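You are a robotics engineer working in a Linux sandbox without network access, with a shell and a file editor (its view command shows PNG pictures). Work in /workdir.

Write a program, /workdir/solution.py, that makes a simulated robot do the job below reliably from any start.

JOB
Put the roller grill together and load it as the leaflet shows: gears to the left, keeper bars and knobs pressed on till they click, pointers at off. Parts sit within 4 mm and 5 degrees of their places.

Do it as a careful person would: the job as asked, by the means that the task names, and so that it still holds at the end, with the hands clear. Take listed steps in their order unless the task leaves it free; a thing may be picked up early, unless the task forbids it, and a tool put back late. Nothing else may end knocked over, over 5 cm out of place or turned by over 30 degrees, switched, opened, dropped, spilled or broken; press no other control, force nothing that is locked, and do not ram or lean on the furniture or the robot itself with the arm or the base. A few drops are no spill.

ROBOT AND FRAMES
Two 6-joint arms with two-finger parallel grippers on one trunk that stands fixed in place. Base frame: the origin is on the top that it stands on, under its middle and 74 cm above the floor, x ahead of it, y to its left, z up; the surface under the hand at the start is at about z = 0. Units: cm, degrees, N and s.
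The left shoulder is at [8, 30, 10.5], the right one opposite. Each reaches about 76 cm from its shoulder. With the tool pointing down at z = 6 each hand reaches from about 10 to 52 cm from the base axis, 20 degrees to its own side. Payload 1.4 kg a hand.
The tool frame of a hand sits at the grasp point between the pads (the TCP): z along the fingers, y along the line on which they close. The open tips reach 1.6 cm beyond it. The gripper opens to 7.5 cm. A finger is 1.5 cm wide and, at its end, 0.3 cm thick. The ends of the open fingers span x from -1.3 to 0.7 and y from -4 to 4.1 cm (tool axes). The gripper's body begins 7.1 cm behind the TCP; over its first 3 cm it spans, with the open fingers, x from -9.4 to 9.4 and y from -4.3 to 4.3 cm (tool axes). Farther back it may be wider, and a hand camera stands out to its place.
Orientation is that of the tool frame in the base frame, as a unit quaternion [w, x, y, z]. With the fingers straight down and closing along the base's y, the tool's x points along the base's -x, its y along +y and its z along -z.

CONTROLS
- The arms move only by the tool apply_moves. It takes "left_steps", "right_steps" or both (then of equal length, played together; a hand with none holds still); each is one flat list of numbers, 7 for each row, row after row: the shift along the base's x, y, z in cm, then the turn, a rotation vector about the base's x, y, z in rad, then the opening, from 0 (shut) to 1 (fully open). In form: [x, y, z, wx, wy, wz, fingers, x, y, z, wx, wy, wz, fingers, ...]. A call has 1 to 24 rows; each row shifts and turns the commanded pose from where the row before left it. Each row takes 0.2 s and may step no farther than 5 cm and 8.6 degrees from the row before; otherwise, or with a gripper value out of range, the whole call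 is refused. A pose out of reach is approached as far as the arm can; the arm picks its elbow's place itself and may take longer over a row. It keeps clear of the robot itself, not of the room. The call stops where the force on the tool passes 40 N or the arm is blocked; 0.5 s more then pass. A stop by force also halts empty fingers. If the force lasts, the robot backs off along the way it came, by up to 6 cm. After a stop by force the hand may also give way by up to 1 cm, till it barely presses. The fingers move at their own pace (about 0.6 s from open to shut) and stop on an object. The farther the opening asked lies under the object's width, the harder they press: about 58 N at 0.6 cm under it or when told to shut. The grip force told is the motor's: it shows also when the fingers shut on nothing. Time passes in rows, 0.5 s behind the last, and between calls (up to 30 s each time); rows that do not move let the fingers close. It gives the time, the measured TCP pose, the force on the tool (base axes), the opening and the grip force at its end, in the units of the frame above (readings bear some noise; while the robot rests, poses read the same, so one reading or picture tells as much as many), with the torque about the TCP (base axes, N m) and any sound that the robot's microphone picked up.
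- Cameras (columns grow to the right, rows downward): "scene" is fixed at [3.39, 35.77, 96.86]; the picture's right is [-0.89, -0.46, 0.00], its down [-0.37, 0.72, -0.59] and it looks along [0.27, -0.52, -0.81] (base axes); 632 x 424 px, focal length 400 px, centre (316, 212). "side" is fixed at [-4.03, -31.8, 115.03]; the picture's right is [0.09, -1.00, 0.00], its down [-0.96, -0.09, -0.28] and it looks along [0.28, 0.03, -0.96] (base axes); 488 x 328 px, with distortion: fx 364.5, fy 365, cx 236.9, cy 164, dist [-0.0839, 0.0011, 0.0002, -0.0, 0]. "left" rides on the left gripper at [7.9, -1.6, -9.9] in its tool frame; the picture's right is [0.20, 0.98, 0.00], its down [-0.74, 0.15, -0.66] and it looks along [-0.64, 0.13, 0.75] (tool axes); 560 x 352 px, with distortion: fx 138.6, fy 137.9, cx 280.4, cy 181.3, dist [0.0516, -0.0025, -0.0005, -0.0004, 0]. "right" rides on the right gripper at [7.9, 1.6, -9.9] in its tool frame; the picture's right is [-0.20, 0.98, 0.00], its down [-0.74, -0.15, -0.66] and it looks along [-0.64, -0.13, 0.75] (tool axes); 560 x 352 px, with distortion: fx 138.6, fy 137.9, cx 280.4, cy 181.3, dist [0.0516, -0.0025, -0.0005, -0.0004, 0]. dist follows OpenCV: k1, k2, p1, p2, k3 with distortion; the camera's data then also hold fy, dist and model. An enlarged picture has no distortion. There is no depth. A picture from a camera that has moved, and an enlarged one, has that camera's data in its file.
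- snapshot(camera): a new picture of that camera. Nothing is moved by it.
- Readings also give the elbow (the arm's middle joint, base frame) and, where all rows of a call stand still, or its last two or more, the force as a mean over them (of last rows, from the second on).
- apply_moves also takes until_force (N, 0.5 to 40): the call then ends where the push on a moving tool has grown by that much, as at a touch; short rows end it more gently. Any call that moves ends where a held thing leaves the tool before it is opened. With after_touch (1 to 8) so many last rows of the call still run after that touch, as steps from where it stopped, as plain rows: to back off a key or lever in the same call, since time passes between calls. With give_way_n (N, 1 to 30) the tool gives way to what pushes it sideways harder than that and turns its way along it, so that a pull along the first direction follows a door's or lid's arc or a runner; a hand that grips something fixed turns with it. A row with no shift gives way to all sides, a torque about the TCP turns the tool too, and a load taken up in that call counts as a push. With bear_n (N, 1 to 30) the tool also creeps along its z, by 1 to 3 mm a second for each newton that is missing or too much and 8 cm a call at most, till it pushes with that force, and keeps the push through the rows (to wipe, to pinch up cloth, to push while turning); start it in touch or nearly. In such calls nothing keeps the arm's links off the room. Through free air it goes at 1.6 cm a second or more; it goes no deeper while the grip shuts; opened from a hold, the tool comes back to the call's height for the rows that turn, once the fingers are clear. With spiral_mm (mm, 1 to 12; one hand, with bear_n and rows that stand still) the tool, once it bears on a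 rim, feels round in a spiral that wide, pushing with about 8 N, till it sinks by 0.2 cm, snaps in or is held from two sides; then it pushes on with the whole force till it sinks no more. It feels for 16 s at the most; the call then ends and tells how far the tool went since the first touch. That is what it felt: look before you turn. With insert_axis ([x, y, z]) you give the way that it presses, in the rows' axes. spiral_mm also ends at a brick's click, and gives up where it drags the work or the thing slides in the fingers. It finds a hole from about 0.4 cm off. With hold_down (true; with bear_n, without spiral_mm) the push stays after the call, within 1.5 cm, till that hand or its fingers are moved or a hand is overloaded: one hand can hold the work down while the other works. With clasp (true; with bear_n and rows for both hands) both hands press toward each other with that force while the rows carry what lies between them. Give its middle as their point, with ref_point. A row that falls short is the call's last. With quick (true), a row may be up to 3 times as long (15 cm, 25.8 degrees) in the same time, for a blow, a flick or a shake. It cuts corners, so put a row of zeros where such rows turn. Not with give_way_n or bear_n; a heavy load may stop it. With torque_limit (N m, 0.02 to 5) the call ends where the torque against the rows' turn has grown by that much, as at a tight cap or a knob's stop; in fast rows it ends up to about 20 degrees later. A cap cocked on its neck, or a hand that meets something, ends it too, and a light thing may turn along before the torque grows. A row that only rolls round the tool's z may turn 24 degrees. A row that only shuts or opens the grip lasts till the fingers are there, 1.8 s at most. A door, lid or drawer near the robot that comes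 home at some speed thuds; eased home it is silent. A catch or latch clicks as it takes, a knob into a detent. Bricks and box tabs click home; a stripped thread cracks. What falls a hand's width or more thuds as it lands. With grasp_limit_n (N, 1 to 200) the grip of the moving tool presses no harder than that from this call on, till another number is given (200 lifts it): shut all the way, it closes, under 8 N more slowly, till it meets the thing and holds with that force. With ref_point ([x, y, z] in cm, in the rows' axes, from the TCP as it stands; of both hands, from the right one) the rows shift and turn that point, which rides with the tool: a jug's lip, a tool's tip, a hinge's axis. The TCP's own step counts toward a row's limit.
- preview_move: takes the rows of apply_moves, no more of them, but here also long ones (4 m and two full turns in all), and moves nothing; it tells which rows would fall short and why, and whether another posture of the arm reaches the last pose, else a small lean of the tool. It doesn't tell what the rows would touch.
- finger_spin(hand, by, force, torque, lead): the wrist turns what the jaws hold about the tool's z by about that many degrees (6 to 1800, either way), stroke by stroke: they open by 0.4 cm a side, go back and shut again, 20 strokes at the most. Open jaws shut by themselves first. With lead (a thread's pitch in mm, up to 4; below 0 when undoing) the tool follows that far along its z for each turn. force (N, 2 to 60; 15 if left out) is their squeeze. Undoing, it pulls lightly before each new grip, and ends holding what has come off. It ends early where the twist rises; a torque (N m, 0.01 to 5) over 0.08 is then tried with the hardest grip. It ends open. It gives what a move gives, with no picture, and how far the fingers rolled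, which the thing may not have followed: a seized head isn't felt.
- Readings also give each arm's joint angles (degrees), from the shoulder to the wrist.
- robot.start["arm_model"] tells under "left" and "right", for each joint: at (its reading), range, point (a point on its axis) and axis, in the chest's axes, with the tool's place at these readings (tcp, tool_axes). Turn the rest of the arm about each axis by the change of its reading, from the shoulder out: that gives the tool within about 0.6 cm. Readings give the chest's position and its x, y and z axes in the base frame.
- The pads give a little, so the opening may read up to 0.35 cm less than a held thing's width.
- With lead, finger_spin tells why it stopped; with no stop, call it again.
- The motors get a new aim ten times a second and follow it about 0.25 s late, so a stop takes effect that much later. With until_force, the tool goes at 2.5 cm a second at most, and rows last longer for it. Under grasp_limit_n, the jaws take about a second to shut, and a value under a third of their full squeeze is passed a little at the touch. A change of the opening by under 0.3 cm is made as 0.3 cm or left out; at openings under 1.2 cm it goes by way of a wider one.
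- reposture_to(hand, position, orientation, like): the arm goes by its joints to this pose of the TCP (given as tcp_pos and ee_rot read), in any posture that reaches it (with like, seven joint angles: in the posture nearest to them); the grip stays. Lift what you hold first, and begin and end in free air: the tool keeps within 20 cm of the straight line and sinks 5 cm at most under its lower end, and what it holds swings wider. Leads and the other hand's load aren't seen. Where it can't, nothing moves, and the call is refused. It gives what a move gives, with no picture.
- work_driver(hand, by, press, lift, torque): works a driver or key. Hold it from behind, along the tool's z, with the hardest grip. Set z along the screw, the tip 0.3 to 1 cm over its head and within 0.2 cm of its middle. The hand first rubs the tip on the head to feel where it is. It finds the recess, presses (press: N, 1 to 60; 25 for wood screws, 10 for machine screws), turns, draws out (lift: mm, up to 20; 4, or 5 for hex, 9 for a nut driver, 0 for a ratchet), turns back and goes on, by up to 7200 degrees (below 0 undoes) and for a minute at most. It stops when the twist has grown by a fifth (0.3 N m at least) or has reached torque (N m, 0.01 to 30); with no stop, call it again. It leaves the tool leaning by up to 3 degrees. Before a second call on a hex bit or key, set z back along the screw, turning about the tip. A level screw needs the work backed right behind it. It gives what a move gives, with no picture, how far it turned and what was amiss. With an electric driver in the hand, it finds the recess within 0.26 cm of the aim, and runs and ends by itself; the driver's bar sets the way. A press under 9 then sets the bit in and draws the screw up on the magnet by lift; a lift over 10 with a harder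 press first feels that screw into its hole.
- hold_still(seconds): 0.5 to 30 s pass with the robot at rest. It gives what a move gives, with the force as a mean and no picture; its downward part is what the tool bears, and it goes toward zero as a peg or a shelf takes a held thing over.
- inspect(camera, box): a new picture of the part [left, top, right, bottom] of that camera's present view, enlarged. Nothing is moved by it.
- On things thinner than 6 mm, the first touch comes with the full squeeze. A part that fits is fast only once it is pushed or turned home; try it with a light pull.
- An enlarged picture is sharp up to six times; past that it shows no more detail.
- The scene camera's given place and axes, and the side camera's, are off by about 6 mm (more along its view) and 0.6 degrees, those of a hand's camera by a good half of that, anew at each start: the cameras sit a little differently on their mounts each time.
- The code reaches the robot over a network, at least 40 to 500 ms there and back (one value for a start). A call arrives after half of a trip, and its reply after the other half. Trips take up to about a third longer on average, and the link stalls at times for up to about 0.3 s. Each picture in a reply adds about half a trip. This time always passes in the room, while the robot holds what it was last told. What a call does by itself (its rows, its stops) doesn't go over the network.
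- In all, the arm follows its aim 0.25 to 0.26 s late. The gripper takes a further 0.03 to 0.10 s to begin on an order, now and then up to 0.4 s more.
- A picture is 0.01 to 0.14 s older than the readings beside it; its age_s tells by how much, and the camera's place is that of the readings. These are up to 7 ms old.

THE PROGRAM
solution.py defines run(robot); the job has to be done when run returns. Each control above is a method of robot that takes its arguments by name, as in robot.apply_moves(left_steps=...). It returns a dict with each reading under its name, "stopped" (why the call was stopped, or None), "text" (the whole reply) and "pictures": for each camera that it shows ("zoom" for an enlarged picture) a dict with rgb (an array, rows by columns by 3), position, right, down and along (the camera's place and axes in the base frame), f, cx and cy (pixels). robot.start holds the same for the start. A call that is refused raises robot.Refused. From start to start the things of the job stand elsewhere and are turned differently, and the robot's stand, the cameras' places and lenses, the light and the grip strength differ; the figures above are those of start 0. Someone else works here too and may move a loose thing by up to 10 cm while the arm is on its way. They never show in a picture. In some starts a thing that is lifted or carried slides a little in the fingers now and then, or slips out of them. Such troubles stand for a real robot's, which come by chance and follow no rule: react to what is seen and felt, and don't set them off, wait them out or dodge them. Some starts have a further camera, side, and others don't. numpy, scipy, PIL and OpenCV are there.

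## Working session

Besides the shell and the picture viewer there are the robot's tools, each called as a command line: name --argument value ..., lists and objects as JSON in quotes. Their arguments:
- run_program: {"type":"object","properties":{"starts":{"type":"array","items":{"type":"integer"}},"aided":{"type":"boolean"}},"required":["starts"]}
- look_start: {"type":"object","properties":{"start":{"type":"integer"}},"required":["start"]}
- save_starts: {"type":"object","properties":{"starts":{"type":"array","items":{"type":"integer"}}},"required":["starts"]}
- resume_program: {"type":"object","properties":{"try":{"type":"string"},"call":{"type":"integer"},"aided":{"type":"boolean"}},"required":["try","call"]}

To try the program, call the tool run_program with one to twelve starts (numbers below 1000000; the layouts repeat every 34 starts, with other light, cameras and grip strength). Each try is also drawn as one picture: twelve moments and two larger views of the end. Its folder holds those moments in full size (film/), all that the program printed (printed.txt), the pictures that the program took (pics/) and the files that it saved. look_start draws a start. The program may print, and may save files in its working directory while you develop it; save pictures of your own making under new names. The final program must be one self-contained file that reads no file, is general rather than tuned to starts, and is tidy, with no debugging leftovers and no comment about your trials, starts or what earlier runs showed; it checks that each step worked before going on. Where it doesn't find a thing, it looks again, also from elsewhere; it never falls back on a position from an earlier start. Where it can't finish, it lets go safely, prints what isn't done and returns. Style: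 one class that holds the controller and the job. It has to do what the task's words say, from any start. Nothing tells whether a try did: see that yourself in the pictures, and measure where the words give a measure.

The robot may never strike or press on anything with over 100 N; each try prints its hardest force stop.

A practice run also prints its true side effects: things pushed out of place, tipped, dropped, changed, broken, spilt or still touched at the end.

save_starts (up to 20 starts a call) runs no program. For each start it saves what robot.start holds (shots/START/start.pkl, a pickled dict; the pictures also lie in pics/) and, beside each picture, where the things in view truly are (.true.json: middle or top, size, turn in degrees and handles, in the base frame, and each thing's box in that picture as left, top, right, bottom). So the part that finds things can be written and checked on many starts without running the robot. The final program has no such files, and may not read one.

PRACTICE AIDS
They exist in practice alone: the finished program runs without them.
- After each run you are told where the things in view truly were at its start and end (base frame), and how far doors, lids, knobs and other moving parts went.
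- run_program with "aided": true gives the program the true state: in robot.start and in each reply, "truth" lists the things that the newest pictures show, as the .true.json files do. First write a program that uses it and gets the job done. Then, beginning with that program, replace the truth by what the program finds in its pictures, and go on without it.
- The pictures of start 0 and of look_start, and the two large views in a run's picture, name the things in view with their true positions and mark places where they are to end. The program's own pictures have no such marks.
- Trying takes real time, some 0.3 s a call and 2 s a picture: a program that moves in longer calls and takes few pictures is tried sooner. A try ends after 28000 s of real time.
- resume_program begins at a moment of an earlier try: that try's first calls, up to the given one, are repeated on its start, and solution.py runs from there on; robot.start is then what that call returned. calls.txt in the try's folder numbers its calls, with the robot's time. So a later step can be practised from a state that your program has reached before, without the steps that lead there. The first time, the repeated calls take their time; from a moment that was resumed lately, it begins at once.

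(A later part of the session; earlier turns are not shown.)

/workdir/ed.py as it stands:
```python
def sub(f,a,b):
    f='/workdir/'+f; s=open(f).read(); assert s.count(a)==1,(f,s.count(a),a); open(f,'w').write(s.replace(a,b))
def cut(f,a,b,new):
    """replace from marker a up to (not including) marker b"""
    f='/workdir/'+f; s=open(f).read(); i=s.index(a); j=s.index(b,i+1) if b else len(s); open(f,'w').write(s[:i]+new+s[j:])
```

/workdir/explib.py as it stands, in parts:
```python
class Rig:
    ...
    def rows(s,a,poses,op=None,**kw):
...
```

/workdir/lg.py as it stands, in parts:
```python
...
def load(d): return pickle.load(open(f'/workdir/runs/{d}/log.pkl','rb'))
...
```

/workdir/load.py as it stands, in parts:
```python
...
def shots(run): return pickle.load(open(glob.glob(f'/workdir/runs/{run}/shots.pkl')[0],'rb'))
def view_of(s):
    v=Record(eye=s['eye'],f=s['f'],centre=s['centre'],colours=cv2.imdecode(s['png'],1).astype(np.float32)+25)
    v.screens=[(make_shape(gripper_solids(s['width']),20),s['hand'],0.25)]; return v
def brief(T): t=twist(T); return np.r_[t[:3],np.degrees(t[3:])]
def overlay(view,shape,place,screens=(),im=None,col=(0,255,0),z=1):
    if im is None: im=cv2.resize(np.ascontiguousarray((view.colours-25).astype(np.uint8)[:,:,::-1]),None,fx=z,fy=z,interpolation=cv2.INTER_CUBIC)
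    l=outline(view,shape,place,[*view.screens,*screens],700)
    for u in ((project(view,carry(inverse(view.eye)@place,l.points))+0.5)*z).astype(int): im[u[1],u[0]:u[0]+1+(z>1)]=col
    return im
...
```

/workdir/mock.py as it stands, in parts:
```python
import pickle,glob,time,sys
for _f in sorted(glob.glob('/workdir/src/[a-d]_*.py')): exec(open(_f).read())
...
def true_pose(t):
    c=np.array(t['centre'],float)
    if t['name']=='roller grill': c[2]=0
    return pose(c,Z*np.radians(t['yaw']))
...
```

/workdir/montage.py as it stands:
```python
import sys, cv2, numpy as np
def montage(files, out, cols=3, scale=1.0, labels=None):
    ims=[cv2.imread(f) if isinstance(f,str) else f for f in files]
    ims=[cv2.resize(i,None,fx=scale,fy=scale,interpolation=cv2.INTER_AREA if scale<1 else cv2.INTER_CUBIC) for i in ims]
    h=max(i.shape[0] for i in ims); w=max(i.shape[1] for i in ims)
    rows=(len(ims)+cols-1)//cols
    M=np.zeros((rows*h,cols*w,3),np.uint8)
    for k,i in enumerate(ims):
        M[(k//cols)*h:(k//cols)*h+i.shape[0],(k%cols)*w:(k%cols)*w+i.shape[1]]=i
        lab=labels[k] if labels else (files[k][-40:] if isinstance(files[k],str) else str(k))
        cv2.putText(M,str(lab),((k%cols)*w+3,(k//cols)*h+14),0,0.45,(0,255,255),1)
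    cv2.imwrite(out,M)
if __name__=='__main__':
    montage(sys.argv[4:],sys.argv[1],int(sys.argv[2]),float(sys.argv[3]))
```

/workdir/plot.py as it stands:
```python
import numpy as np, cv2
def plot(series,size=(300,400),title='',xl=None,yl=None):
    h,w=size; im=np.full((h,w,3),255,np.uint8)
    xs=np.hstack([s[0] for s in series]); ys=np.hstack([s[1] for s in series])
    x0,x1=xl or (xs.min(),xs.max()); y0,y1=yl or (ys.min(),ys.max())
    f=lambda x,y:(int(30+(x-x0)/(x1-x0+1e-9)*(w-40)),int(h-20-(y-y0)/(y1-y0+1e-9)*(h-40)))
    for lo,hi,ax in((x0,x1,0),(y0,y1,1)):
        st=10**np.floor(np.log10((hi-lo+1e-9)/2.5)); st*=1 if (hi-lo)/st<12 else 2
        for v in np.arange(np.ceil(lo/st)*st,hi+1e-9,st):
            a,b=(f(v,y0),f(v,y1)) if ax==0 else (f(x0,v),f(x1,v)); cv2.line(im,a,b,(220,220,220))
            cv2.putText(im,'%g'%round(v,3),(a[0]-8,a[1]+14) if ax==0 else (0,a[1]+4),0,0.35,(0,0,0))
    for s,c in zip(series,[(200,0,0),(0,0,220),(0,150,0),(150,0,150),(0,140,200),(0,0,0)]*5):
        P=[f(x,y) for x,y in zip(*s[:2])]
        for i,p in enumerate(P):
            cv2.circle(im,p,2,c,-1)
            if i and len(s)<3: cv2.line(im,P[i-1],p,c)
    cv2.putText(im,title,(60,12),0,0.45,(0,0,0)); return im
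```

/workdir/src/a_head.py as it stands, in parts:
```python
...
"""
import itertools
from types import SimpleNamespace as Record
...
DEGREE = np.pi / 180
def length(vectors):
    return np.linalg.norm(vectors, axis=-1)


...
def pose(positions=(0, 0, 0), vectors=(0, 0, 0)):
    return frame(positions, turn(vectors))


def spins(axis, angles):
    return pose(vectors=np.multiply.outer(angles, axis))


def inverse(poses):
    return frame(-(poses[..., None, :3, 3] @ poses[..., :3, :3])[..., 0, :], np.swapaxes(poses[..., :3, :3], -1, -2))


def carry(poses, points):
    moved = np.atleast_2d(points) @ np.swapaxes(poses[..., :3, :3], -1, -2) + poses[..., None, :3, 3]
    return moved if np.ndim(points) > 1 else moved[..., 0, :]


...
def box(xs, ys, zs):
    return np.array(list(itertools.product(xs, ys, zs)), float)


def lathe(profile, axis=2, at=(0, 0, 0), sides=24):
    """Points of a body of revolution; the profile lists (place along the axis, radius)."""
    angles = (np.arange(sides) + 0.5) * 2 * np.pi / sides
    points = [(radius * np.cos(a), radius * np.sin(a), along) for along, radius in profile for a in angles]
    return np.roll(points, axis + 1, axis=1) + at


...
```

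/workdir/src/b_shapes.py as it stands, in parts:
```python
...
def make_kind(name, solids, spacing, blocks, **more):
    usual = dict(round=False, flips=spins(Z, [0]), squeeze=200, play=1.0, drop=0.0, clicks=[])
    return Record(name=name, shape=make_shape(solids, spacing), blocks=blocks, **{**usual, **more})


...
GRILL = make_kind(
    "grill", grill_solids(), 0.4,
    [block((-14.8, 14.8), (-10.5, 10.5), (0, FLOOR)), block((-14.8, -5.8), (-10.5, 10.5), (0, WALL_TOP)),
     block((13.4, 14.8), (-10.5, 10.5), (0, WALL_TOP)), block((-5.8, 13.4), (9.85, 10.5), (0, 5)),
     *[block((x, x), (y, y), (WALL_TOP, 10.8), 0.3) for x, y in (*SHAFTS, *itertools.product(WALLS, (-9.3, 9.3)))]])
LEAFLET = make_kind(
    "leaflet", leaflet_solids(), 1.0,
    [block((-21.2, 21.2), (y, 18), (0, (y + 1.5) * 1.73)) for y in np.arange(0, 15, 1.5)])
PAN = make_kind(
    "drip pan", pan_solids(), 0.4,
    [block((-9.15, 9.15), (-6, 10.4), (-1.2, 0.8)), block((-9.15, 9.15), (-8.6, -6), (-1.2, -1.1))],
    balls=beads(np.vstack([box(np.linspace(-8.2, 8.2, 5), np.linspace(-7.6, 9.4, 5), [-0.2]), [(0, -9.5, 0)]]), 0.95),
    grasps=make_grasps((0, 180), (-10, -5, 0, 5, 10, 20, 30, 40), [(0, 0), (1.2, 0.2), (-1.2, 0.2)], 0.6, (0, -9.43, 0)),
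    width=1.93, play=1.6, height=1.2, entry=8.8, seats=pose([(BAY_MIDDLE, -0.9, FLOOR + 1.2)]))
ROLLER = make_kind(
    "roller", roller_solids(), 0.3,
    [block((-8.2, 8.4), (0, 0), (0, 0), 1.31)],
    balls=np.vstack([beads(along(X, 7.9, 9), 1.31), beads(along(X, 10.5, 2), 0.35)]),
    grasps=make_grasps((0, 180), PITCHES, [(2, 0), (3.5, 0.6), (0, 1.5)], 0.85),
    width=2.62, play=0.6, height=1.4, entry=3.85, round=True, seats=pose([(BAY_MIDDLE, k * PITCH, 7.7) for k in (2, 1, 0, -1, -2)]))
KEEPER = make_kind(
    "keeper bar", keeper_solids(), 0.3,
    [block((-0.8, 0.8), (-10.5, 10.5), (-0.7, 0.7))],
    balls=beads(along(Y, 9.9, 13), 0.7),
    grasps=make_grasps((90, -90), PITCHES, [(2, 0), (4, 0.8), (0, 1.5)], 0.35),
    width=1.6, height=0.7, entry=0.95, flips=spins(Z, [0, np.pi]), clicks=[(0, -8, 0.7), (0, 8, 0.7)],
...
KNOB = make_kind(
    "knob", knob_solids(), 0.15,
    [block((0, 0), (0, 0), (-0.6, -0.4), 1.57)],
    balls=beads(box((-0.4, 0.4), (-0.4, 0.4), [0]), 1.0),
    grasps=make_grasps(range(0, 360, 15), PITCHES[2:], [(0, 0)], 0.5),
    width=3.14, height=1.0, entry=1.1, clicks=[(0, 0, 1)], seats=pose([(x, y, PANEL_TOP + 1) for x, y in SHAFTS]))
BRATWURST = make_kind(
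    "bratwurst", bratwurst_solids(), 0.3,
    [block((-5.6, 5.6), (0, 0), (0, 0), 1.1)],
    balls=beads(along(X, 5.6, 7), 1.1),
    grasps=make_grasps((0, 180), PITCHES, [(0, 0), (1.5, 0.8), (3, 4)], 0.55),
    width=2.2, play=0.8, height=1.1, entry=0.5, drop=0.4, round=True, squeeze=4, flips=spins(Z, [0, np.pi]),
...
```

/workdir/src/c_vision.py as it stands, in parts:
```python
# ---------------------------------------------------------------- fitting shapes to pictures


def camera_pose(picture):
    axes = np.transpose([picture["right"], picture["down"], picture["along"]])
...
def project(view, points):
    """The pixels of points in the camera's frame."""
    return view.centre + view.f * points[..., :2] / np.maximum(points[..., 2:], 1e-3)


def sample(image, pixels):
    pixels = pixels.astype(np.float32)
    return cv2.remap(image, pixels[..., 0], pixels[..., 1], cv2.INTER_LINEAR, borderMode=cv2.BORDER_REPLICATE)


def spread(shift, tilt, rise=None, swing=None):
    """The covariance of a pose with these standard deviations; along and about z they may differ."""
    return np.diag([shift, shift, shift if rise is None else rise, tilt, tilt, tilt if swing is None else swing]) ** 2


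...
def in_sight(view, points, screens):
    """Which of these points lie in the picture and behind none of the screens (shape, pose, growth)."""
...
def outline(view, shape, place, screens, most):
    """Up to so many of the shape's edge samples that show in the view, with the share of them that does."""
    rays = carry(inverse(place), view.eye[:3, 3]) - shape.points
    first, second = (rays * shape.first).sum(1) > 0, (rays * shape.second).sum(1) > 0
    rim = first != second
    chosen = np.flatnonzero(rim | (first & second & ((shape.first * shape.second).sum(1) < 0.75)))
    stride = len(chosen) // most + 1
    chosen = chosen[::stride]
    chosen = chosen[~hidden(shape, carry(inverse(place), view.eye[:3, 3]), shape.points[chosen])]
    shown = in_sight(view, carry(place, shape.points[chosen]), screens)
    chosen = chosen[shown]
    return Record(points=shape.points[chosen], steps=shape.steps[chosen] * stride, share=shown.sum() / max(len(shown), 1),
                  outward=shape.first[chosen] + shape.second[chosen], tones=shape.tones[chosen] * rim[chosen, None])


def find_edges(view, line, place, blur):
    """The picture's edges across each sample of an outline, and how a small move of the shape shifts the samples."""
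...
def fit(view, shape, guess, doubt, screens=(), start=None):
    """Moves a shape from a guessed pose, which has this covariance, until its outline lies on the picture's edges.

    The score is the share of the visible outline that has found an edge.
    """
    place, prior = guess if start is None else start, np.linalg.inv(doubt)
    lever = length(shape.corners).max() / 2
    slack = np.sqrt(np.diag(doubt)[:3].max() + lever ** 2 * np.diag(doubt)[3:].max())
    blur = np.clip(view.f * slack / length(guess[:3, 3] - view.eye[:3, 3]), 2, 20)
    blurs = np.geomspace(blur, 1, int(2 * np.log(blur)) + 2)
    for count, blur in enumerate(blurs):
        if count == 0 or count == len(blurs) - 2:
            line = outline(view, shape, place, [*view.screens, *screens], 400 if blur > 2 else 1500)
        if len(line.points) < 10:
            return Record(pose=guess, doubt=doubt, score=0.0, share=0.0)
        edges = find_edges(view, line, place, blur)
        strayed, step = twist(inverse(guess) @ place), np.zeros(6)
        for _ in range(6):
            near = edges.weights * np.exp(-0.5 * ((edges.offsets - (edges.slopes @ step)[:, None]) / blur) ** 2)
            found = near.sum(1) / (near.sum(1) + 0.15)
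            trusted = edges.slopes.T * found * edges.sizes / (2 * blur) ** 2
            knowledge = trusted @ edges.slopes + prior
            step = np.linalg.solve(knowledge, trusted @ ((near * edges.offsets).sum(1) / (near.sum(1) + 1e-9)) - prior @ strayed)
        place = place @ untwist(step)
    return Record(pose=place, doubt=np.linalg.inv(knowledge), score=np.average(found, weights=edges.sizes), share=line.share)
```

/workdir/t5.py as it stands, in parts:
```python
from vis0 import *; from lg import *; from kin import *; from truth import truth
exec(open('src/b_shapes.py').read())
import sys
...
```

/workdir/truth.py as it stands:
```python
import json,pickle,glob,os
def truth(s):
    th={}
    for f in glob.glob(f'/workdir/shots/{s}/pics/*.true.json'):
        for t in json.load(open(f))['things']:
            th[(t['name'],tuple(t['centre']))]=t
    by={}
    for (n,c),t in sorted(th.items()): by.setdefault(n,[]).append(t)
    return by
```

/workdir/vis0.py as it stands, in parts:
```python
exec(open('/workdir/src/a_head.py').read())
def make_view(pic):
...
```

```bash
cd /workdir && sed -n 1,2p runs/022_start102/log.txt; grep -h -E "survey|Trace|Error|cal " runs/022_start102/log.txt | cut -c1-150; grep -l Traceback runs/022_*/log.txt; cat > sq.py <<'EOF'
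# sq.py run tag cols scale -> m.png
exec(open('/workdir/load.py').read())
S=shots(sys.argv[1]); ids=[i for i,s in enumerate(S) if s['tag']==sys.argv[2]]
montage([cv2.imdecode(S[i]['png'],1)[:,:,::-1].copy() for i in ids],'/workdir/m.png',int(sys.argv[3]),float(sys.argv[4]),[str(i) for i in ids])
print([cv2.imdecode(S[i]['png'],1).shape[:2] for i in ids])
EOF
python sq.py 022_start102 survey 4 0.7
```

```text
[0 0s] ['stopped', 'text', 'time', 'left_tcp_pos', 'left_ee_rot', 'left_contact_force', 'left_moment', 'left_width', 'left_grip_force', 'left_joint angles', 'left_elbow', 'right_tcp_pos', 'right_ee_rot', 'right_contact_force', 'right_moment', 'right_width', 'right_grip_force', 'right_joint angles', 'right_elbow', 'chest position', 'chest axes', 'truth', 'pictures', 'arm_model']
[8 0s] ['stopped', 'text', 'time', 'left_tcp_pos', 'left_ee_rot', 'left_contact_force', 'left_moment', 'left_width', 'left_grip_force', 'left_joint angles', 'left_elbow', 'right_tcp_pos', 'right_ee_rot', 'right_contact_force', 'right_moment', 'right_width', 'right_grip_force', 'right_joint angles', 'right_elbow', "right joints allow a turn about the tool's z of", 'chest position', 'chest axes', 'truth', 'pictures']
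[48 2s] cal [ 0.25  0.37  0.09 -1.65 -1.02  2.11] [ 0.01 -0.2  -0.02] [-0.24 -0.03  0.08]
[48 2s] cal [-0.51  0.19 -0.05 -1.18  0.29  1.9 ] [-0.11 -0.02 -0.27] [-0.15 -0.19  0.12]
[52 2s] survey [ 36.   -41.83   0.  ] True [-9.35  0.93 34.64]
[54 2s] survey [ 58.   -44.83   0.  ] True [-12.58   8.12  36.31]
[56 2s] survey [ 58.   -62.83   0.  ] True [-24.19   1.48  32.03]
[58 2s] survey [ 36.   -62.83   0.  ] True [-12.16   7.57  36.68]
[60 2s] survey [ 14.   -61.83   0.  ] True [-7.91  6.36 36.29]
[61 2s] survey [ 14.   -41.83   0.  ] False [ -7.91 -13.64  36.29]
[65 2s] survey [ 12.   -16.83   0.  ] True [-4.75  8.68 34.44]
[66 3s] survey [14.    8.17  0.  ] False [ -6.75 -16.32  34.44]
[67 3s] survey [14.   28.17  0.  ] False [ -6.75 -36.32  34.44]
[69 3s] survey [36.   28.17  0.  ] True [-8.8  -1.5  33.03]
[71 3s] survey [36.    8.17  0.  ] True [-9.84  7.24 41.19]
[73 3s] survey [58.   16.17  0.  ] True [-15.77  -4.16  36.77]
[(350, 560), (350, 560), (350, 560), (350, 560), (350, 560), (350, 560), (350, 560), (350, 560), (350, 560), (350, 560), (350, 560), (350, 560)]
```

View /workdir/m.png

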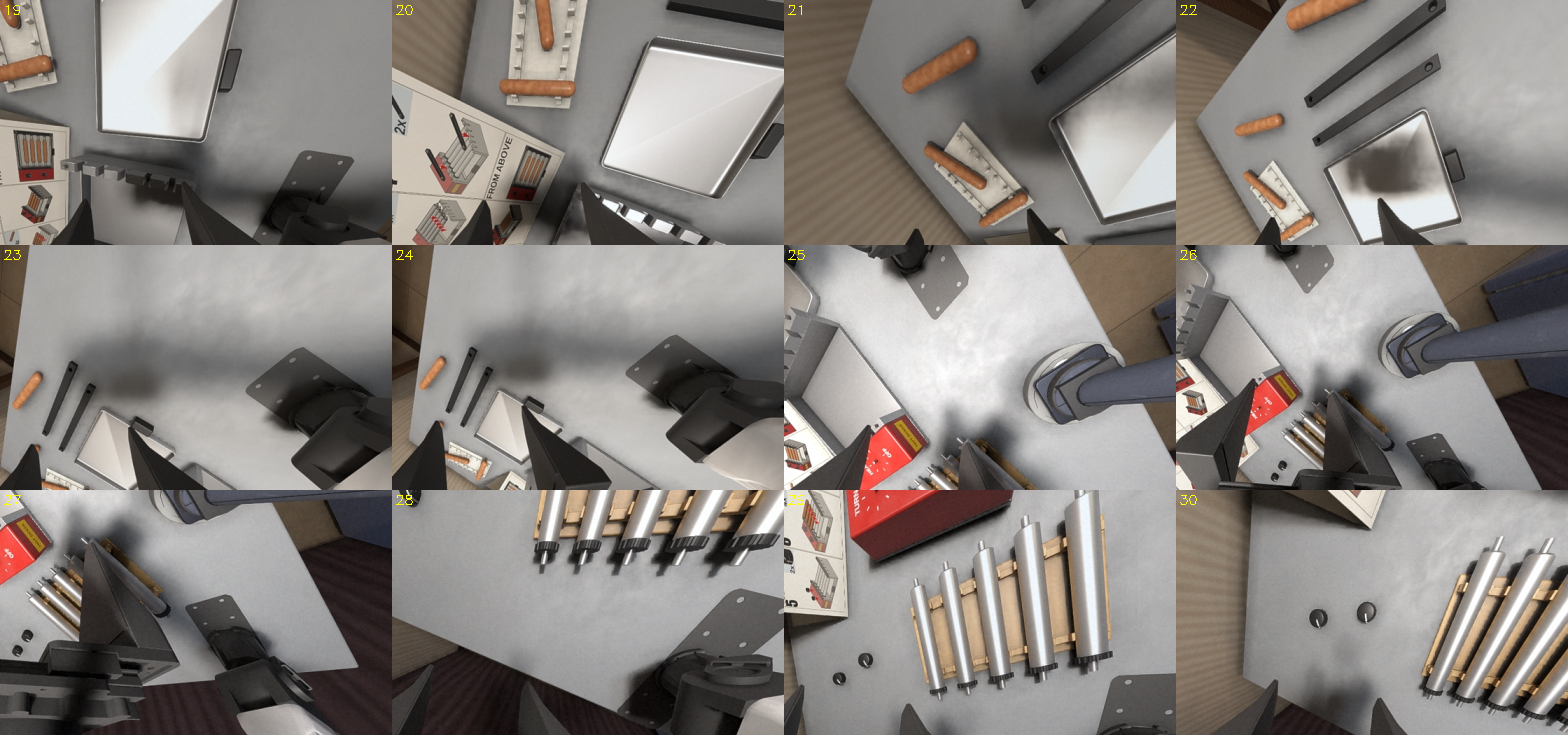

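```bash
cd /workdir && cat >> src/c_vision.py <<'EOF'

def edge_maps(view, middle, span, scale):
    """The view laid onto the level plane around a point, as a function that gives its edges of a tone and direction."""
    steps = (np.arange(int(span * scale) + 1) - span * scale / 2) / scale
    points = middle + np.dstack([*np.meshgrid(steps, steps), np.zeros((len(steps),) * 2)])
    pixels = project(view, carry(inverse(view.eye), points))
    blur = 0.5 * view.f / length(middle - view.eye[:3, 3]) / scale
    image = sample(cv2.GaussianBlur(view.colours, (0, 0), blur), pixels)
    shown = in_sight(view, points[::3, ::3].reshape(-1, 3), view.screens).reshape(points[::3, ::3].shape[:2])
    shown = cv2.resize(shown.astype(np.float32), image.shape[:2])
    slopes = [cv2.Sobel(image, -1, *order) / 4 / cv2.blur(image.mean(2), (5, 5))[..., None] for order in ((1, 0), (0, 1))]
    total = length(slopes[0]) ** 2 + length(slopes[1]) ** 2 + 1e-9

    @functools.cache
    def edges(tone, direction):
        change = -np.cos(direction * SECTOR) * slopes[0] - np.sin(direction * SECTOR) * slopes[1]
        strength = np.maximum(change @ tone, 0) if any(tone) else length(change)
        result = shown * strength ** 2 / (strength ** 2 + 0.12 ** 2) * (length(change) ** 2 / total) ** 4
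        return cv2.GaussianBlur(cv2.dilate(result.astype(np.float32), np.ones((3, 3))), (0, 0), 0.8)

    return edges


def propose(view, kind, middle, reach):
    """Level poses within reach of a point, the likeliest first, at which the view has edges like a thing's outline."""
    size = length(kind.shape.corners[:, :2]).max()
    scale, top = min(4, 45 / size), kind.shape.corners[:, 2].max()
    level = np.r_[middle[:2], kind.height + max(top - 1.5, 0)]
    border, side = int((size + 3) * scale), int(2 * reach * scale)
    edges = edge_maps(view, level, (side + 2 * border) / scale, scale)
    eye, yaws, scores = view.eye[:3, 3], np.linspace(0, 2 * np.pi / len(kind.flips), int(10 * size / len(kind.flips)), False), []
    for yaw in yaws:
        place = pose((*middle[:2], kind.height), yaw * Z)
        line = outline(view, kind.shape, place, [], 150 if top < 3 else 900)
        rays = carry(place, np.array([line.points, line.points + line.steps, line.points + line.outward / 50])) - eye
        here, onward, outward = (eye + rays * (level[2] - eye[2]) / rays[..., 2:] - level) @ (1, 1j, 0)
        across = 1j * (onward - here) * np.sign(((outward - here) * np.conj(1j * (onward - here))).real)
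        weights = abs(across) * (line.points[:, 2] > top - 3.1) * (np.maximum(abs(here.real), abs(here.imag)) * scale < border)
        score = np.zeros((side, side), np.float32)
        for index in np.flatnonzero(weights):
            column, row = round(border + here[index].real * scale), round(border + here[index].imag * scale)
            direction = round(np.angle(across[index]) / SECTOR) % round(2 * np.pi / SECTOR)
            score += weights[index] / weights.sum() * edges(tuple(line.tones[index]), direction)[row:row + side, column:column + side]
        scores.append(score)
    best = np.max(scores, axis=0)
    peaks = np.argwhere(best == ndimage.maximum_filter(best, int(2.5 * scale)))
    peaks = sorted(peaks, key=lambda peak: -best[tuple(peak)])[:12]
    return [(best[row, column], pose(np.r_[middle[:2] + (np.array([column, row]) - side / 2) / scale, kind.height],
                                     yaws[np.argmax([score[row, column] for score in scores])] * Z)) for row, column in peaks]
EOF
python - <<'EOF'
from ed import *
sub('src/a_head.py','import itertools','import functools\nimport itertools')
sub('src/c_vision.py','''# ---------------------------------------------------------------- fitting shapes to pictures
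''','''# ---------------------------------------------------------------- fitting shapes to pictures

SECTOR = 15 * DEGREE
''')
sub('src/b_shapes.py','usual = dict(round=False,','usual = dict(height=0.0, round=False,')
sub('load.py','import pickle,glob,time,sys','import os; os.environ["OMP_NUM_THREADS"]=os.environ["OPENBLAS_NUM_THREADS"]="1"\nimport pickle,glob,time,sys')
sub('mock.py','import pickle,glob,time,sys','import os; os.environ["OMP_NUM_THREADS"]=os.environ["OPENBLAS_NUM_THREADS"]="1"\nimport pickle,glob,time,sys')
EOF
cat > d1.py <<'EOF'
# proposal recall on survey views
exec(open('/workdir/load.py').read()); cv2.setNumThreads(1)
from truth import truth
NAMES={'drip pan':PAN,'steel roller':ROLLER,'keeper bar':KEEPER,'dial knob':KNOB,'bratwurst':BRATWURST}
for st in map(int,sys.argv[1:]):
    S=shots(f'022_start{st}'); tr=truth(st%34)
    for i,s in enumerate(S):
        if s['tag']!='survey': continue
        v=view_of(s); v.screens+=[(GRILL.shape,s['grill'],0.3),(LEAFLET.shape,s['leaflet'],0.3)]; out=[]; t0=time.time()
        for name,kind in NAMES.items():
            T=[s['gauge']@true_pose(t) for t in tr.get(name,[])]
            vis=[P for P in T if np.abs(P[:2,3]-s['target'][:2]).max()<20 and outline(v,kind.shape,P,v.screens,200).share>0.8]
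            pr=propose(v,kind,s['target'],20)
            near=lambda P,Q: length(P[:2,3]-Q[:2,3])<1.5
            tp=[next((f'{k}:{sc:.2f}' for k,(sc,Q) in enumerate(pr) if near(P,Q)),'MISS') for P in vis]
            fp=max([sc for sc,Q in pr if not any(near(P,Q) for P in T)]+[0])
            out.append(f"{name[:2] if name[0]!='d' else name[-4:-2]} {' '.join(tp)} f{fp:.2f}")
        print(st,i,' | '.join(out),f'{time.time()-t0:.1f}s',flush=True)
EOF
python d1.py 102 > a.txt & python d1.py 131 > b.txt; wait; cat a.txt b.txt
```

```text
102 19  p  f0.61 | st  f0.56 | ke  f0.54 | kn  f0.60 | br  f0.55 3.9s
102 20  p  f0.52 | st  f0.55 | ke  f0.60 | kn  f0.58 | br 0:0.81 f0.36 3.8s
102 21  p  f0.59 | st  f0.64 | ke  f0.58 | kn  f0.59 | br 0:0.89 1:0.75 2:0.75 f0.18 3.8s
102 22  p 0:0.75 f0.65 | st  f0.75 | ke 1:0.87 0:0.90 f0.60 | kn  f0.56 | br 0:0.85 f0.52 2.9s
102 23  p  f0.60 | st  f0.75 | ke 0:0.93 1:0.91 f0.59 | kn  f0.63 | br 0:0.80 f0.20 3.1s
102 24  p  f0.66 | st  f0.65 | ke 0:0.90 f0.58 | kn  f0.55 | br  f0.02 4.2s
102 25  p  f0.43 | st  f0.50 | ke  f0.55 | kn  f0.61 | br  f0.31 4.0s
102 26  p  f0.55 | st  f0.61 | ke  f0.61 | kn  f0.62 | br  f0.48 2.8s
102 27  p  f0.52 | st  f0.64 | ke  f0.68 | kn  f0.59 | br  f0.49 2.9s
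102 28  p  f0.65 | st  f0.69 | ke  f0.69 | kn  f0.81 | br  f0.21 3.0s
102 29  p  f0.68 | st 0:0.82 1:0.81 3:0.78 2:0.79 f0.76 | ke  f0.84 | kn 0:0.87 f0.63 | br  f0.62 3.0s
102 30  p  f0.52 | st  f0.53 | ke  f0.71 | kn 1:0.86 0:0.89 f0.40 | br  f0.17 2.7s
131 19  p 0:0.74 f0.56 | st  f0.68 | ke  f0.56 | kn  f0.56 | br 0:0.75 1:0.63 f0.20 4.1s
131 20  p  f0.67 | st  f0.62 | ke  f0.78 | kn  f0.60 | br 0:0.81 1:0.78 f0.20 4.0s
131 21  p  f0.49 | st  f0.52 | ke  f0.77 | kn  f0.56 | br 2:0.77 0:0.82 1:0.80 f0.16 3.9s
131 22  p 0:0.82 f0.72 | st  f0.67 | ke 0:0.90 1:0.86 f0.60 | kn  f0.55 | br 0:0.79 f0.22 4.0s
131 23  p MISS f0.71 | st  f0.69 | ke 0:0.89 1:0.82 f0.58 | kn  f0.45 | br 0:0.79 f0.19 3.6s
131 24  p 0:0.83 f0.75 | st  f0.73 | ke 0:0.76 f0.63 | kn  f0.58 | br  f0.11 3.6s
131 25  p  f0.43 | st  f0.52 | ke  f0.47 | kn  f0.60 | br  f0.21 3.7s
131 26  p  f0.44 | st  f0.58 | ke  f0.55 | kn  f0.59 | br  f0.35 3.2s
131 27  p  f0.41 | st  f0.40 | ke  f0.53 | kn  f0.52 | br  f0.34 2.9s
131 28  p  f0.40 | st  f0.59 | ke  f0.61 | kn  f0.76 | br  f0.24 3.0s
131 29  p  f0.60 | st 0:0.89 3:0.75 2:0.76 1:0.78 4:0.73 f0.72 | ke  f0.83 | kn 0:0.87 f0.61 | br  f0.52 2.9s
131 30  p  f0.54 | st  f0.78 | ke  f0.79 | kn MISS MISS f0.87 | br  f0.47 2.8s
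```

```bash
cd /workdir && cat > d2.py <<'EOF'
# candidates + fits on survey views -> cand_START.pkl
exec(open('/workdir/load.py').read()); cv2.setNumThreads(1)
from truth import truth
NAMES={'drip pan':PAN,'steel roller':ROLLER,'keeper bar':KEEPER,'dial knob':KNOB,'bratwurst':BRATWURST}
for st in map(int,sys.argv[1:]):
    S=shots(f'022_start{st}'); tr=truth(st%34); rows=[]
    for i,s in enumerate(S):
        if s['tag']!='survey': continue
        v=view_of(s); v.screens+=[(GRILL.shape,s['grill'],0.3),(LEAFLET.shape,s['leaflet'],0.3)]
        for name,kind in NAMES.items():
            T=[s['gauge']@true_pose(t) for t in tr.get(name,[])]
            vis=[bool(np.abs(P[:2,3]-s['target'][:2]).max()<20 and outline(v,kind.shape,P,v.screens,200).share>0.8) for P in T]
            pr=[(sc,Q) for sc,Q in propose(v,kind,s['target'],20) if sc>0.5]
            rows.append(dict(view=i,name=name,truth=T,vis=vis,props=pr))
    pickle.dump(rows,open(f'/workdir/cand_{st}.pkl','wb'))
EOF
time (python d2.py 102 104 106 109 110 112 & python d2.py 114 116 119 123 128 131; wait)
python - <<'EOF'
exec(open('/workdir/load.py').read())
for f in sorted(glob.glob('cand_*.pkl')):
    for r in pickle.load(open(f,'rb')):
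        for P,v in zip(r['truth'],r['vis']):
            if v:
                d=[length(P[:2,3]-Q[:2,3]) for sc,Q in r['props']]+[99]
                if min(d)>1.3: print(f,r['view'],r['name'],P[:3,3],round(min(d),1))
EOF
```

```text
cand_106.pkl 19 bratwurst [ 53.11 -39.87   2.1 ] 1.6
cand_106.pkl 19 bratwurst [ 53.71 -31.07   2.1 ] 1.7
cand_106.pkl 29 steel roller [26.85 25.24  2.7 ] 1.3
cand_109.pkl 19 bratwurst [ 45.75 -35.     2.1 ] 1.4
cand_110.pkl 27 steel roller [19.92 21.63  2.7 ] 5.8
cand_110.pkl 27 steel roller [24.72 21.22  2.7 ] 1.8
cand_110.pkl 27 steel roller [29.52 20.91  2.7 ] 3.2
cand_110.pkl 28 steel roller [19.92 21.63  2.7 ] 2.0
cand_110.pkl 28 steel roller [24.72 21.22  2.7 ] 1.9
cand_110.pkl 28 steel roller [29.52 20.91  2.7 ] 1.6
cand_110.pkl 30 steel roller [39.02 20.2   2.7 ] 1.3
cand_112.pkl 21 bratwurst [ 39.07 -48.18   1.1 ] 1.3
cand_112.pkl 21 bratwurst [ 56.26 -47.42   1.1 ] 1.4
cand_114.pkl 29 steel roller [20.07 30.93  1.4 ] 9.4
cand_114.pkl 29 steel roller [29.07 26.91  2.7 ] 1.9
cand_116.pkl 21 bratwurst [ 55.91 -24.13   1.1 ] 1.7
cand_116.pkl 22 keeper bar [ 26.81 -35.08   0.7 ] 1.3
cand_116.pkl 26 steel roller [31.16 53.52  2.7 ] 8.4
cand_119.pkl 22 bratwurst [ 38.54 -53.18   1.1 ] 1.4
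cand_123.pkl 30 steel roller [36.25 22.64  2.7 ] 1.3
cand_128.pkl 19 bratwurst [ 53.69 -45.55   2.1 ] 1.4
cand_128.pkl 28 steel roller [25.57 24.03  2.7 ] 1.4
cand_131.pkl 19 bratwurst [ 53.62 -28.56   2.1 ] 1.4
cand_131.pkl 23 drip pan [ 25.27 -32.35   1.2 ] 1.9
cand_131.pkl 29 steel roller [37.1  24.13  2.7 ] 1.3
cand_131.pkl 29 steel roller [41.91 24.47  2.7 ] 1.4
cand_131.pkl 29 dial knob [48.7 24.1  1. ] 1.4
cand_131.pkl 30 dial knob [48.7 24.1  1. ] 1.7
cand_131.pkl 30 dial knob [62.21 24.95  1.  ] 2.0
real	3m41.663s
user	7m0.890s
sys	0m1.132s
```

```bash
cd /workdir && cat > d3.py <<'EOF'
exec(open('/workdir/load.py').read()); cv2.setNumThreads(1)
NAMES={'drip pan':PAN,'steel roller':ROLLER,'keeper bar':KEEPER,'dial knob':KNOB,'bratwurst':BRATWURST}
RAISED={'steel roller':1.3,'bratwurst':1.0}
def verify(v,kind,Q,name):
    best=None; size=length(kind.shape.corners).max()
    ray=Q[:3,3]-v.eye[:3,3]; ray=ray/ray[2]; r=RAISED.get(name,0)
    turns=np.radians(range(0,360,45)) if kind is KNOB else [0,np.pi] if kind is ROLLER else np.radians([0,90,180,270]) if kind is PAN else [0]
    for a in turns:
        G=pose(ray*r/2)@Q@(pose((0,0.9,0),a*Z)@pose((0,-0.9,0)) if kind is PAN else spins(Z,a))
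        D=spread(0.4,0.02+0.03*(kind is BRATWURST),0.2,0.5/size); l=G[:3,:3].T@ray; D[:3,:3]+=np.outer(l,l)*(r/2)**2
        f=fit(v,kind.shape,G,D)
        if best is None or f.score>best.score: best=f
    return best
for st in map(int,sys.argv[1:]):
    S=shots(f'022_start{st}'); rows=pickle.load(open(f'cand_{st}.pkl','rb')); out=[]
    for r in rows:
        s=S[r['view']]; v=view_of(s); v.screens+=[(GRILL.shape,s['grill'],0.3),(LEAFLET.shape,s['leaflet'],0.3)]; kind=NAMES[r['name']]
        for sc,Q in r['props']:
            if sc<0.6: continue
            f=verify(v,kind,Q,r['name'])
            errs=[brief(inverse(P@F)@f.pose) for P in r['truth'] for F in kind.flips]
            e=min(errs,key=lambda e:length(e[:3])+abs(e[5])/60) if errs else np.full(6,99.)
            out.append(dict(st=st,view=r['view'],name=r['name'],sc=sc,score=f.score,share=f.share,pose=f.pose,err=e,true=length(e[:2])<2 and (abs(e[5])<10 or kind is KNOB)))
    pickle.dump(out,open(f'ver_{st}.pkl','wb'))
EOF
time (python d3.py 102 104 106 109 110 112 & python d3.py 114 116 119 123 128 131; wait)
cat > d4.py <<'EOF'
exec(open('/workdir/load.py').read())
A=sum([pickle.load(open(f,'rb')) for f in sorted(glob.glob('ver_*.pkl'))],[])
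for name in sorted({a['name'] for a in A}):
    B=[a for a in A if a['name']==name and a['share']>0.75]
    t=np.sort([a['score'] for a in B if a['true']]); f=np.sort([a['score'] for a in B if not a['true']])[::-1]
    print(name,len(t),'true',np.percentile(t,[0,5,10,25,50,100]),len(f),'false',f[:12])
    E=np.array([a['err'] for a in B if a['true']]); print('    err rms',np.sqrt((E**2).mean(0)),'max',np.abs(E).max(0))
EOF
python d4.py
```

```text
bratwurst 100 true [0.64 0.83 0.84 0.84 0.85 0.86] 3 false [0.63 0.57 0.27]
    err rms [0.54 0.54 0.44 0.13 0.79 0.56] max [1.51 1.13 0.71 0.37 3.16 1.48]
dial knob 43 true [0.51 0.75 0.75 0.79 0.82 0.84] 104 false [0.65 0.64 0.63 0.63 0.63 0.63 0.62 0.61 0.61 0.61 0.6  0.6 ]
    err rms [ 0.47  0.6   0.05  0.06  0.12 18.73] max [  1.74   1.41   0.18   0.15   0.3  109.11]
drip pan 37 true [0.7  0.71 0.76 0.84 0.85 0.86] 77 false [0.8  0.75 0.75 0.74 0.73 0.72 0.72 0.71 0.71 0.7  0.69 0.69]
    err rms [0.4  0.62 0.34 0.61 0.64 0.63] max [0.68 1.04 0.65 1.8  1.4  1.15]
keeper bar 53 true [0.58 0.75 0.79 0.81 0.83 0.86] 448 false [0.74 0.73 0.72 0.72 0.72 0.72 0.72 0.71 0.71 0.7  0.69 0.69]
    err rms [0.46 0.66 0.07 0.27 0.61 0.59] max [0.88 1.14 0.2  0.67 1.69 1.27]
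steel roller 100 true [0.48 0.54 0.6  0.69 0.76 0.83] 319 false [0.77 0.74 0.73 0.71 0.71 0.71 0.71 0.71 0.7  0.7  0.69 0.69]
    err rms [0.6  0.7  0.71 0.06 0.37 2.78] max [1.85 1.89 2.73 0.29 1.28 9.88]
real	0m30.063s
user	0m57.572s
sys	0m0.177s
```

```bash
cd /workdir && cat > d5.py <<'EOF'
exec(open('/workdir/load.py').read())
NAMES={'drip pan':PAN,'steel roller':ROLLER,'keeper bar':KEEPER,'dial knob':KNOB,'bratwurst':BRATWURST}
A=sum([pickle.load(open(f,'rb')) for f in sorted(glob.glob('ver_*.pkl'))],[]); SS={}
def crop(a,n=220):
    if a['st'] not in SS: SS[a['st']]=shots(f"022_start{a['st']}")
    s=SS[a['st']][a['view']]; v=view_of(s); k=NAMES[a['name']]
    im=overlay(v,k.shape,a['pose'],z=2); u=(project(v,carry(inverse(v.eye)@a['pose'],k.shape.corners))+.5)*2
    c=(u.min(0)+u.max(0))/2; h=np.ptp(u,axis=0).max()/2+25
    M=np.array([[n/2/h,0,n/2-c[0]*n/2/h],[0,n/2/h,n/2-c[1]*n/2/h]]); return cv2.warpAffine(cv2.GaussianBlur(im,(0,0),max(h/n,0.3)),M,(n,n))
if __name__=='__main__':
    ims=[];labs=[]
    for name,true in (('drip pan',0),('keeper bar',0),('steel roller',0),('steel roller',1)):
        B=sorted([a for a in A if a['name']==name and a['share']>0.75 and a['true']==true],key=lambda a:a['score']*(1 if true else -1))[:7]
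        ims+=[crop(a) for a in B]; labs+=[f"{a['st']}/{a['view']} {a['score']:.2f} {'T' if true else 'F'}" for a in B]
    montage(ims,'/workdir/m.png',7,1,labs)
EOF
python d5.py
```

```text
(no output)
```

View /workdir/m.png

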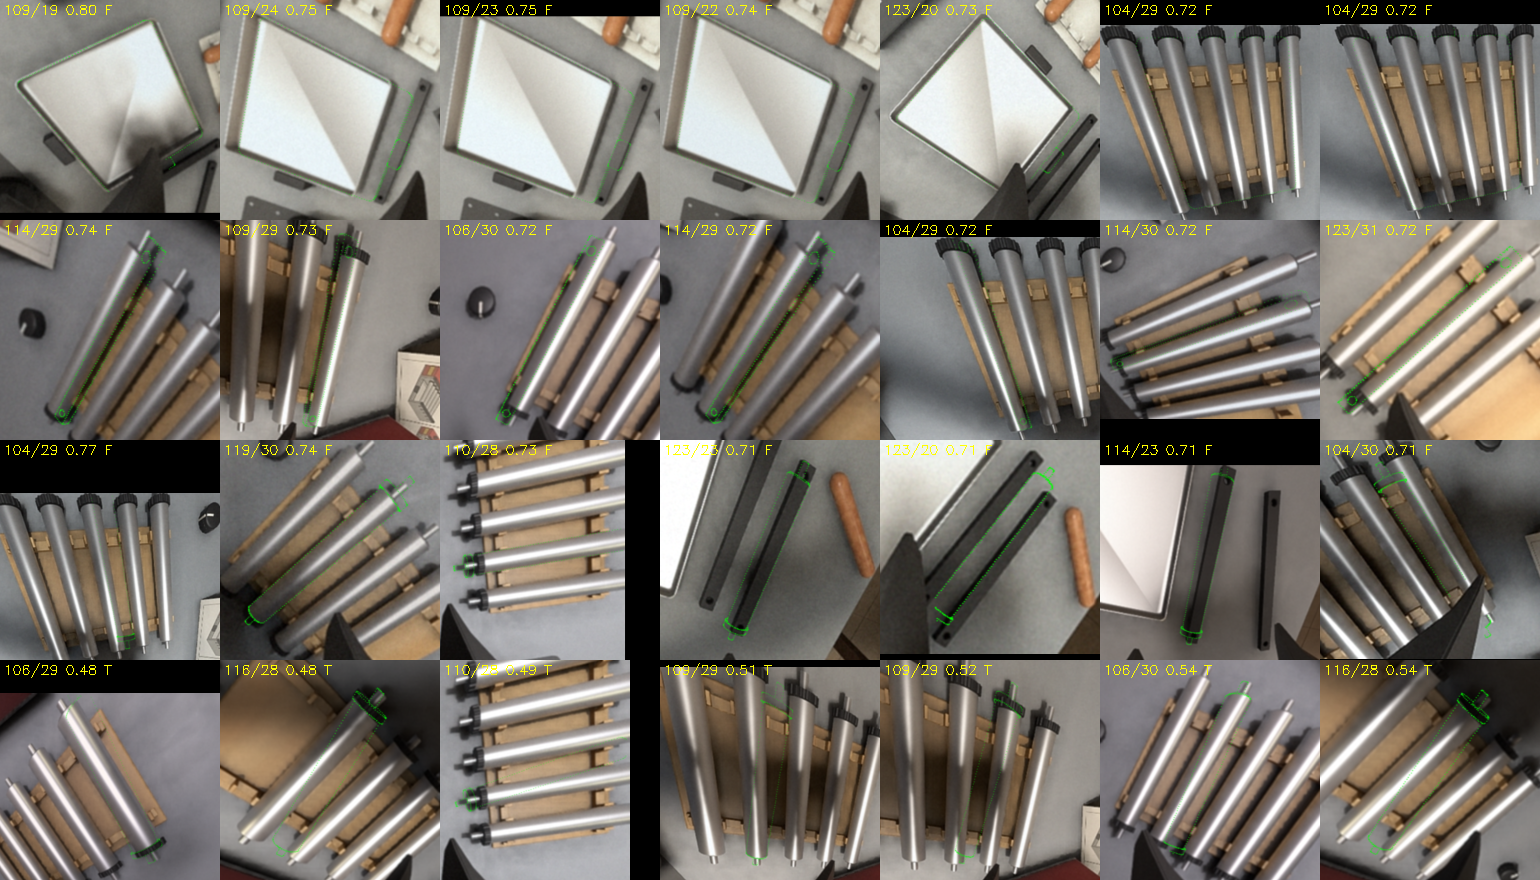

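```bash
cd /workdir && python - <<'EOF'
from ed import *
sub('src/c_vision.py','''    chosen = chosen[shown]
    return Record(points=shape.points[chosen], steps=shape.steps[chosen] * stride, share=shown.sum() / max(len(shown), 1),
                  outward=shape.first[chosen] + shape.second[chosen], tones=shape.tones[chosen] * rim[chosen, None])
''','''    chosen = chosen[shown]
    steps, tones = shape.steps[chosen] * stride, shape.tones[chosen] * rim[chosen, None]
    groups = np.abs(steps).argmax(1) + 3 * tones.any(1)
    return Record(points=shape.points[chosen], steps=steps, tones=tones, share=shown.sum() / max(len(shown), 1),
                  outward=shape.first[chosen] + shape.second[chosen], rarity=(np.bincount(groups, length(steps))[groups] + 2) ** -0.5)
''')
sub('src/c_vision.py',"score=np.average(found, weights=edges.sizes), share","score=np.average(found, weights=edges.sizes * line.rarity), share")
sub('src/c_vision.py',"weights = abs(across) * (line","weights = abs(across) * line.rarity * (line")
EOF
cat >> d3.py <<'EOF'
EOF
python - <<'EOF'
s=open('/workdir/d3.py').read()
s=s.replace("def verify(",'''MARKS={'steel roller':[(lathe([(-9.05,1.52),(-8.85,1.52)],0),lathe([(-8.1,1.31),(-7,1.31),(7.5,1.31),(8.8,1.31)],0))],
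'drip pan':[(box(np.linspace(-1.7,1.7,5),(-9.9,-9.2),[1.22]),box((-5,-4,-3.2,3.2,4,5),(-10,-9.4),[1.22]))],
'keeper bar':[(box((-0.4,0.4),np.linspace(-8,8,9),[0.69]),box((-2.2,2.2),np.linspace(-8,8,9),[-0.69]))],
'dial knob':[(lathe([(0.98,0.6),(0.98,1.1)],sides=10),box([0],np.linspace(-1.2,-0.4,6),[1])),(lathe([(0.98,0.6),(0.98,1.1)],sides=10),lathe([(-1,2.6)]))],'bratwurst':[]}
def shade(v,kind,P,pts):
    w=carry(P,pts); w=w[in_sight(v,w,[*v.screens,(kind.shape,P,-0.08)])]
    return sample(v.colours,project(v,carry(inverse(v.eye),w))[None])[0].mean(1) if len(w)>2 else np.array([np.nan])
def ratios(v,kind,P,name): return [np.median(shade(v,kind,P,a))/np.percentile(shade(v,kind,P,b),75) for a,b in MARKS[name]]+[0]
def verify(''')
s=s.replace("        if best is None or f.score>best.score: best=f","        f.ratio=np.nan_to_num(max(ratios(v,kind,f.pose,name)),nan=1); f.rank=f.score-0.3*f.ratio\n        if best is None or f.rank>best.rank: best=f")
s=s.replace("sc=sc,","sc=sc,ratio=f.ratio,").replace("if sc<0.6","if sc<0.55").replace("true=length(e[:2])<2 and (abs(e[5])<10 or kind is KNOB)","true=length(e[:2])<2.2 and abs(e[5])<10")
open('/workdir/d3.py','w').write(s)
EOF
cat > d4.py <<'EOF'
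exec(open('/workdir/load.py').read())
from plot import plot
A=sum([pickle.load(open(f,'rb')) for f in sorted(glob.glob('ver_*.pkl'))],[]); ims=[]
for name in sorted({a['name'] for a in A}):
    B=[a for a in A if a['name']==name and a['share']>0.75]
    ims.append(plot([([a['score'] for a in B if a['true']==t]+[0.3],[a['ratio'] for a in B if a['true']==t]+[0],0) for t in (1,0)],(400,500),name,(0.3,0.9),(0,1.2)))
montage(ims,'/workdir/m.png',3,1)
EOF
time (python d2.py 102 104 106 109 110 112 & python d2.py 114 116 119 123 128 131; wait; python d3.py 102 104 106 109 110 112 & python d3.py 114 116 119 123 128 131; wait); python d4.py
```

```text
real	6m2.289s
user	10m30.932s
sys	0m1.036s
```

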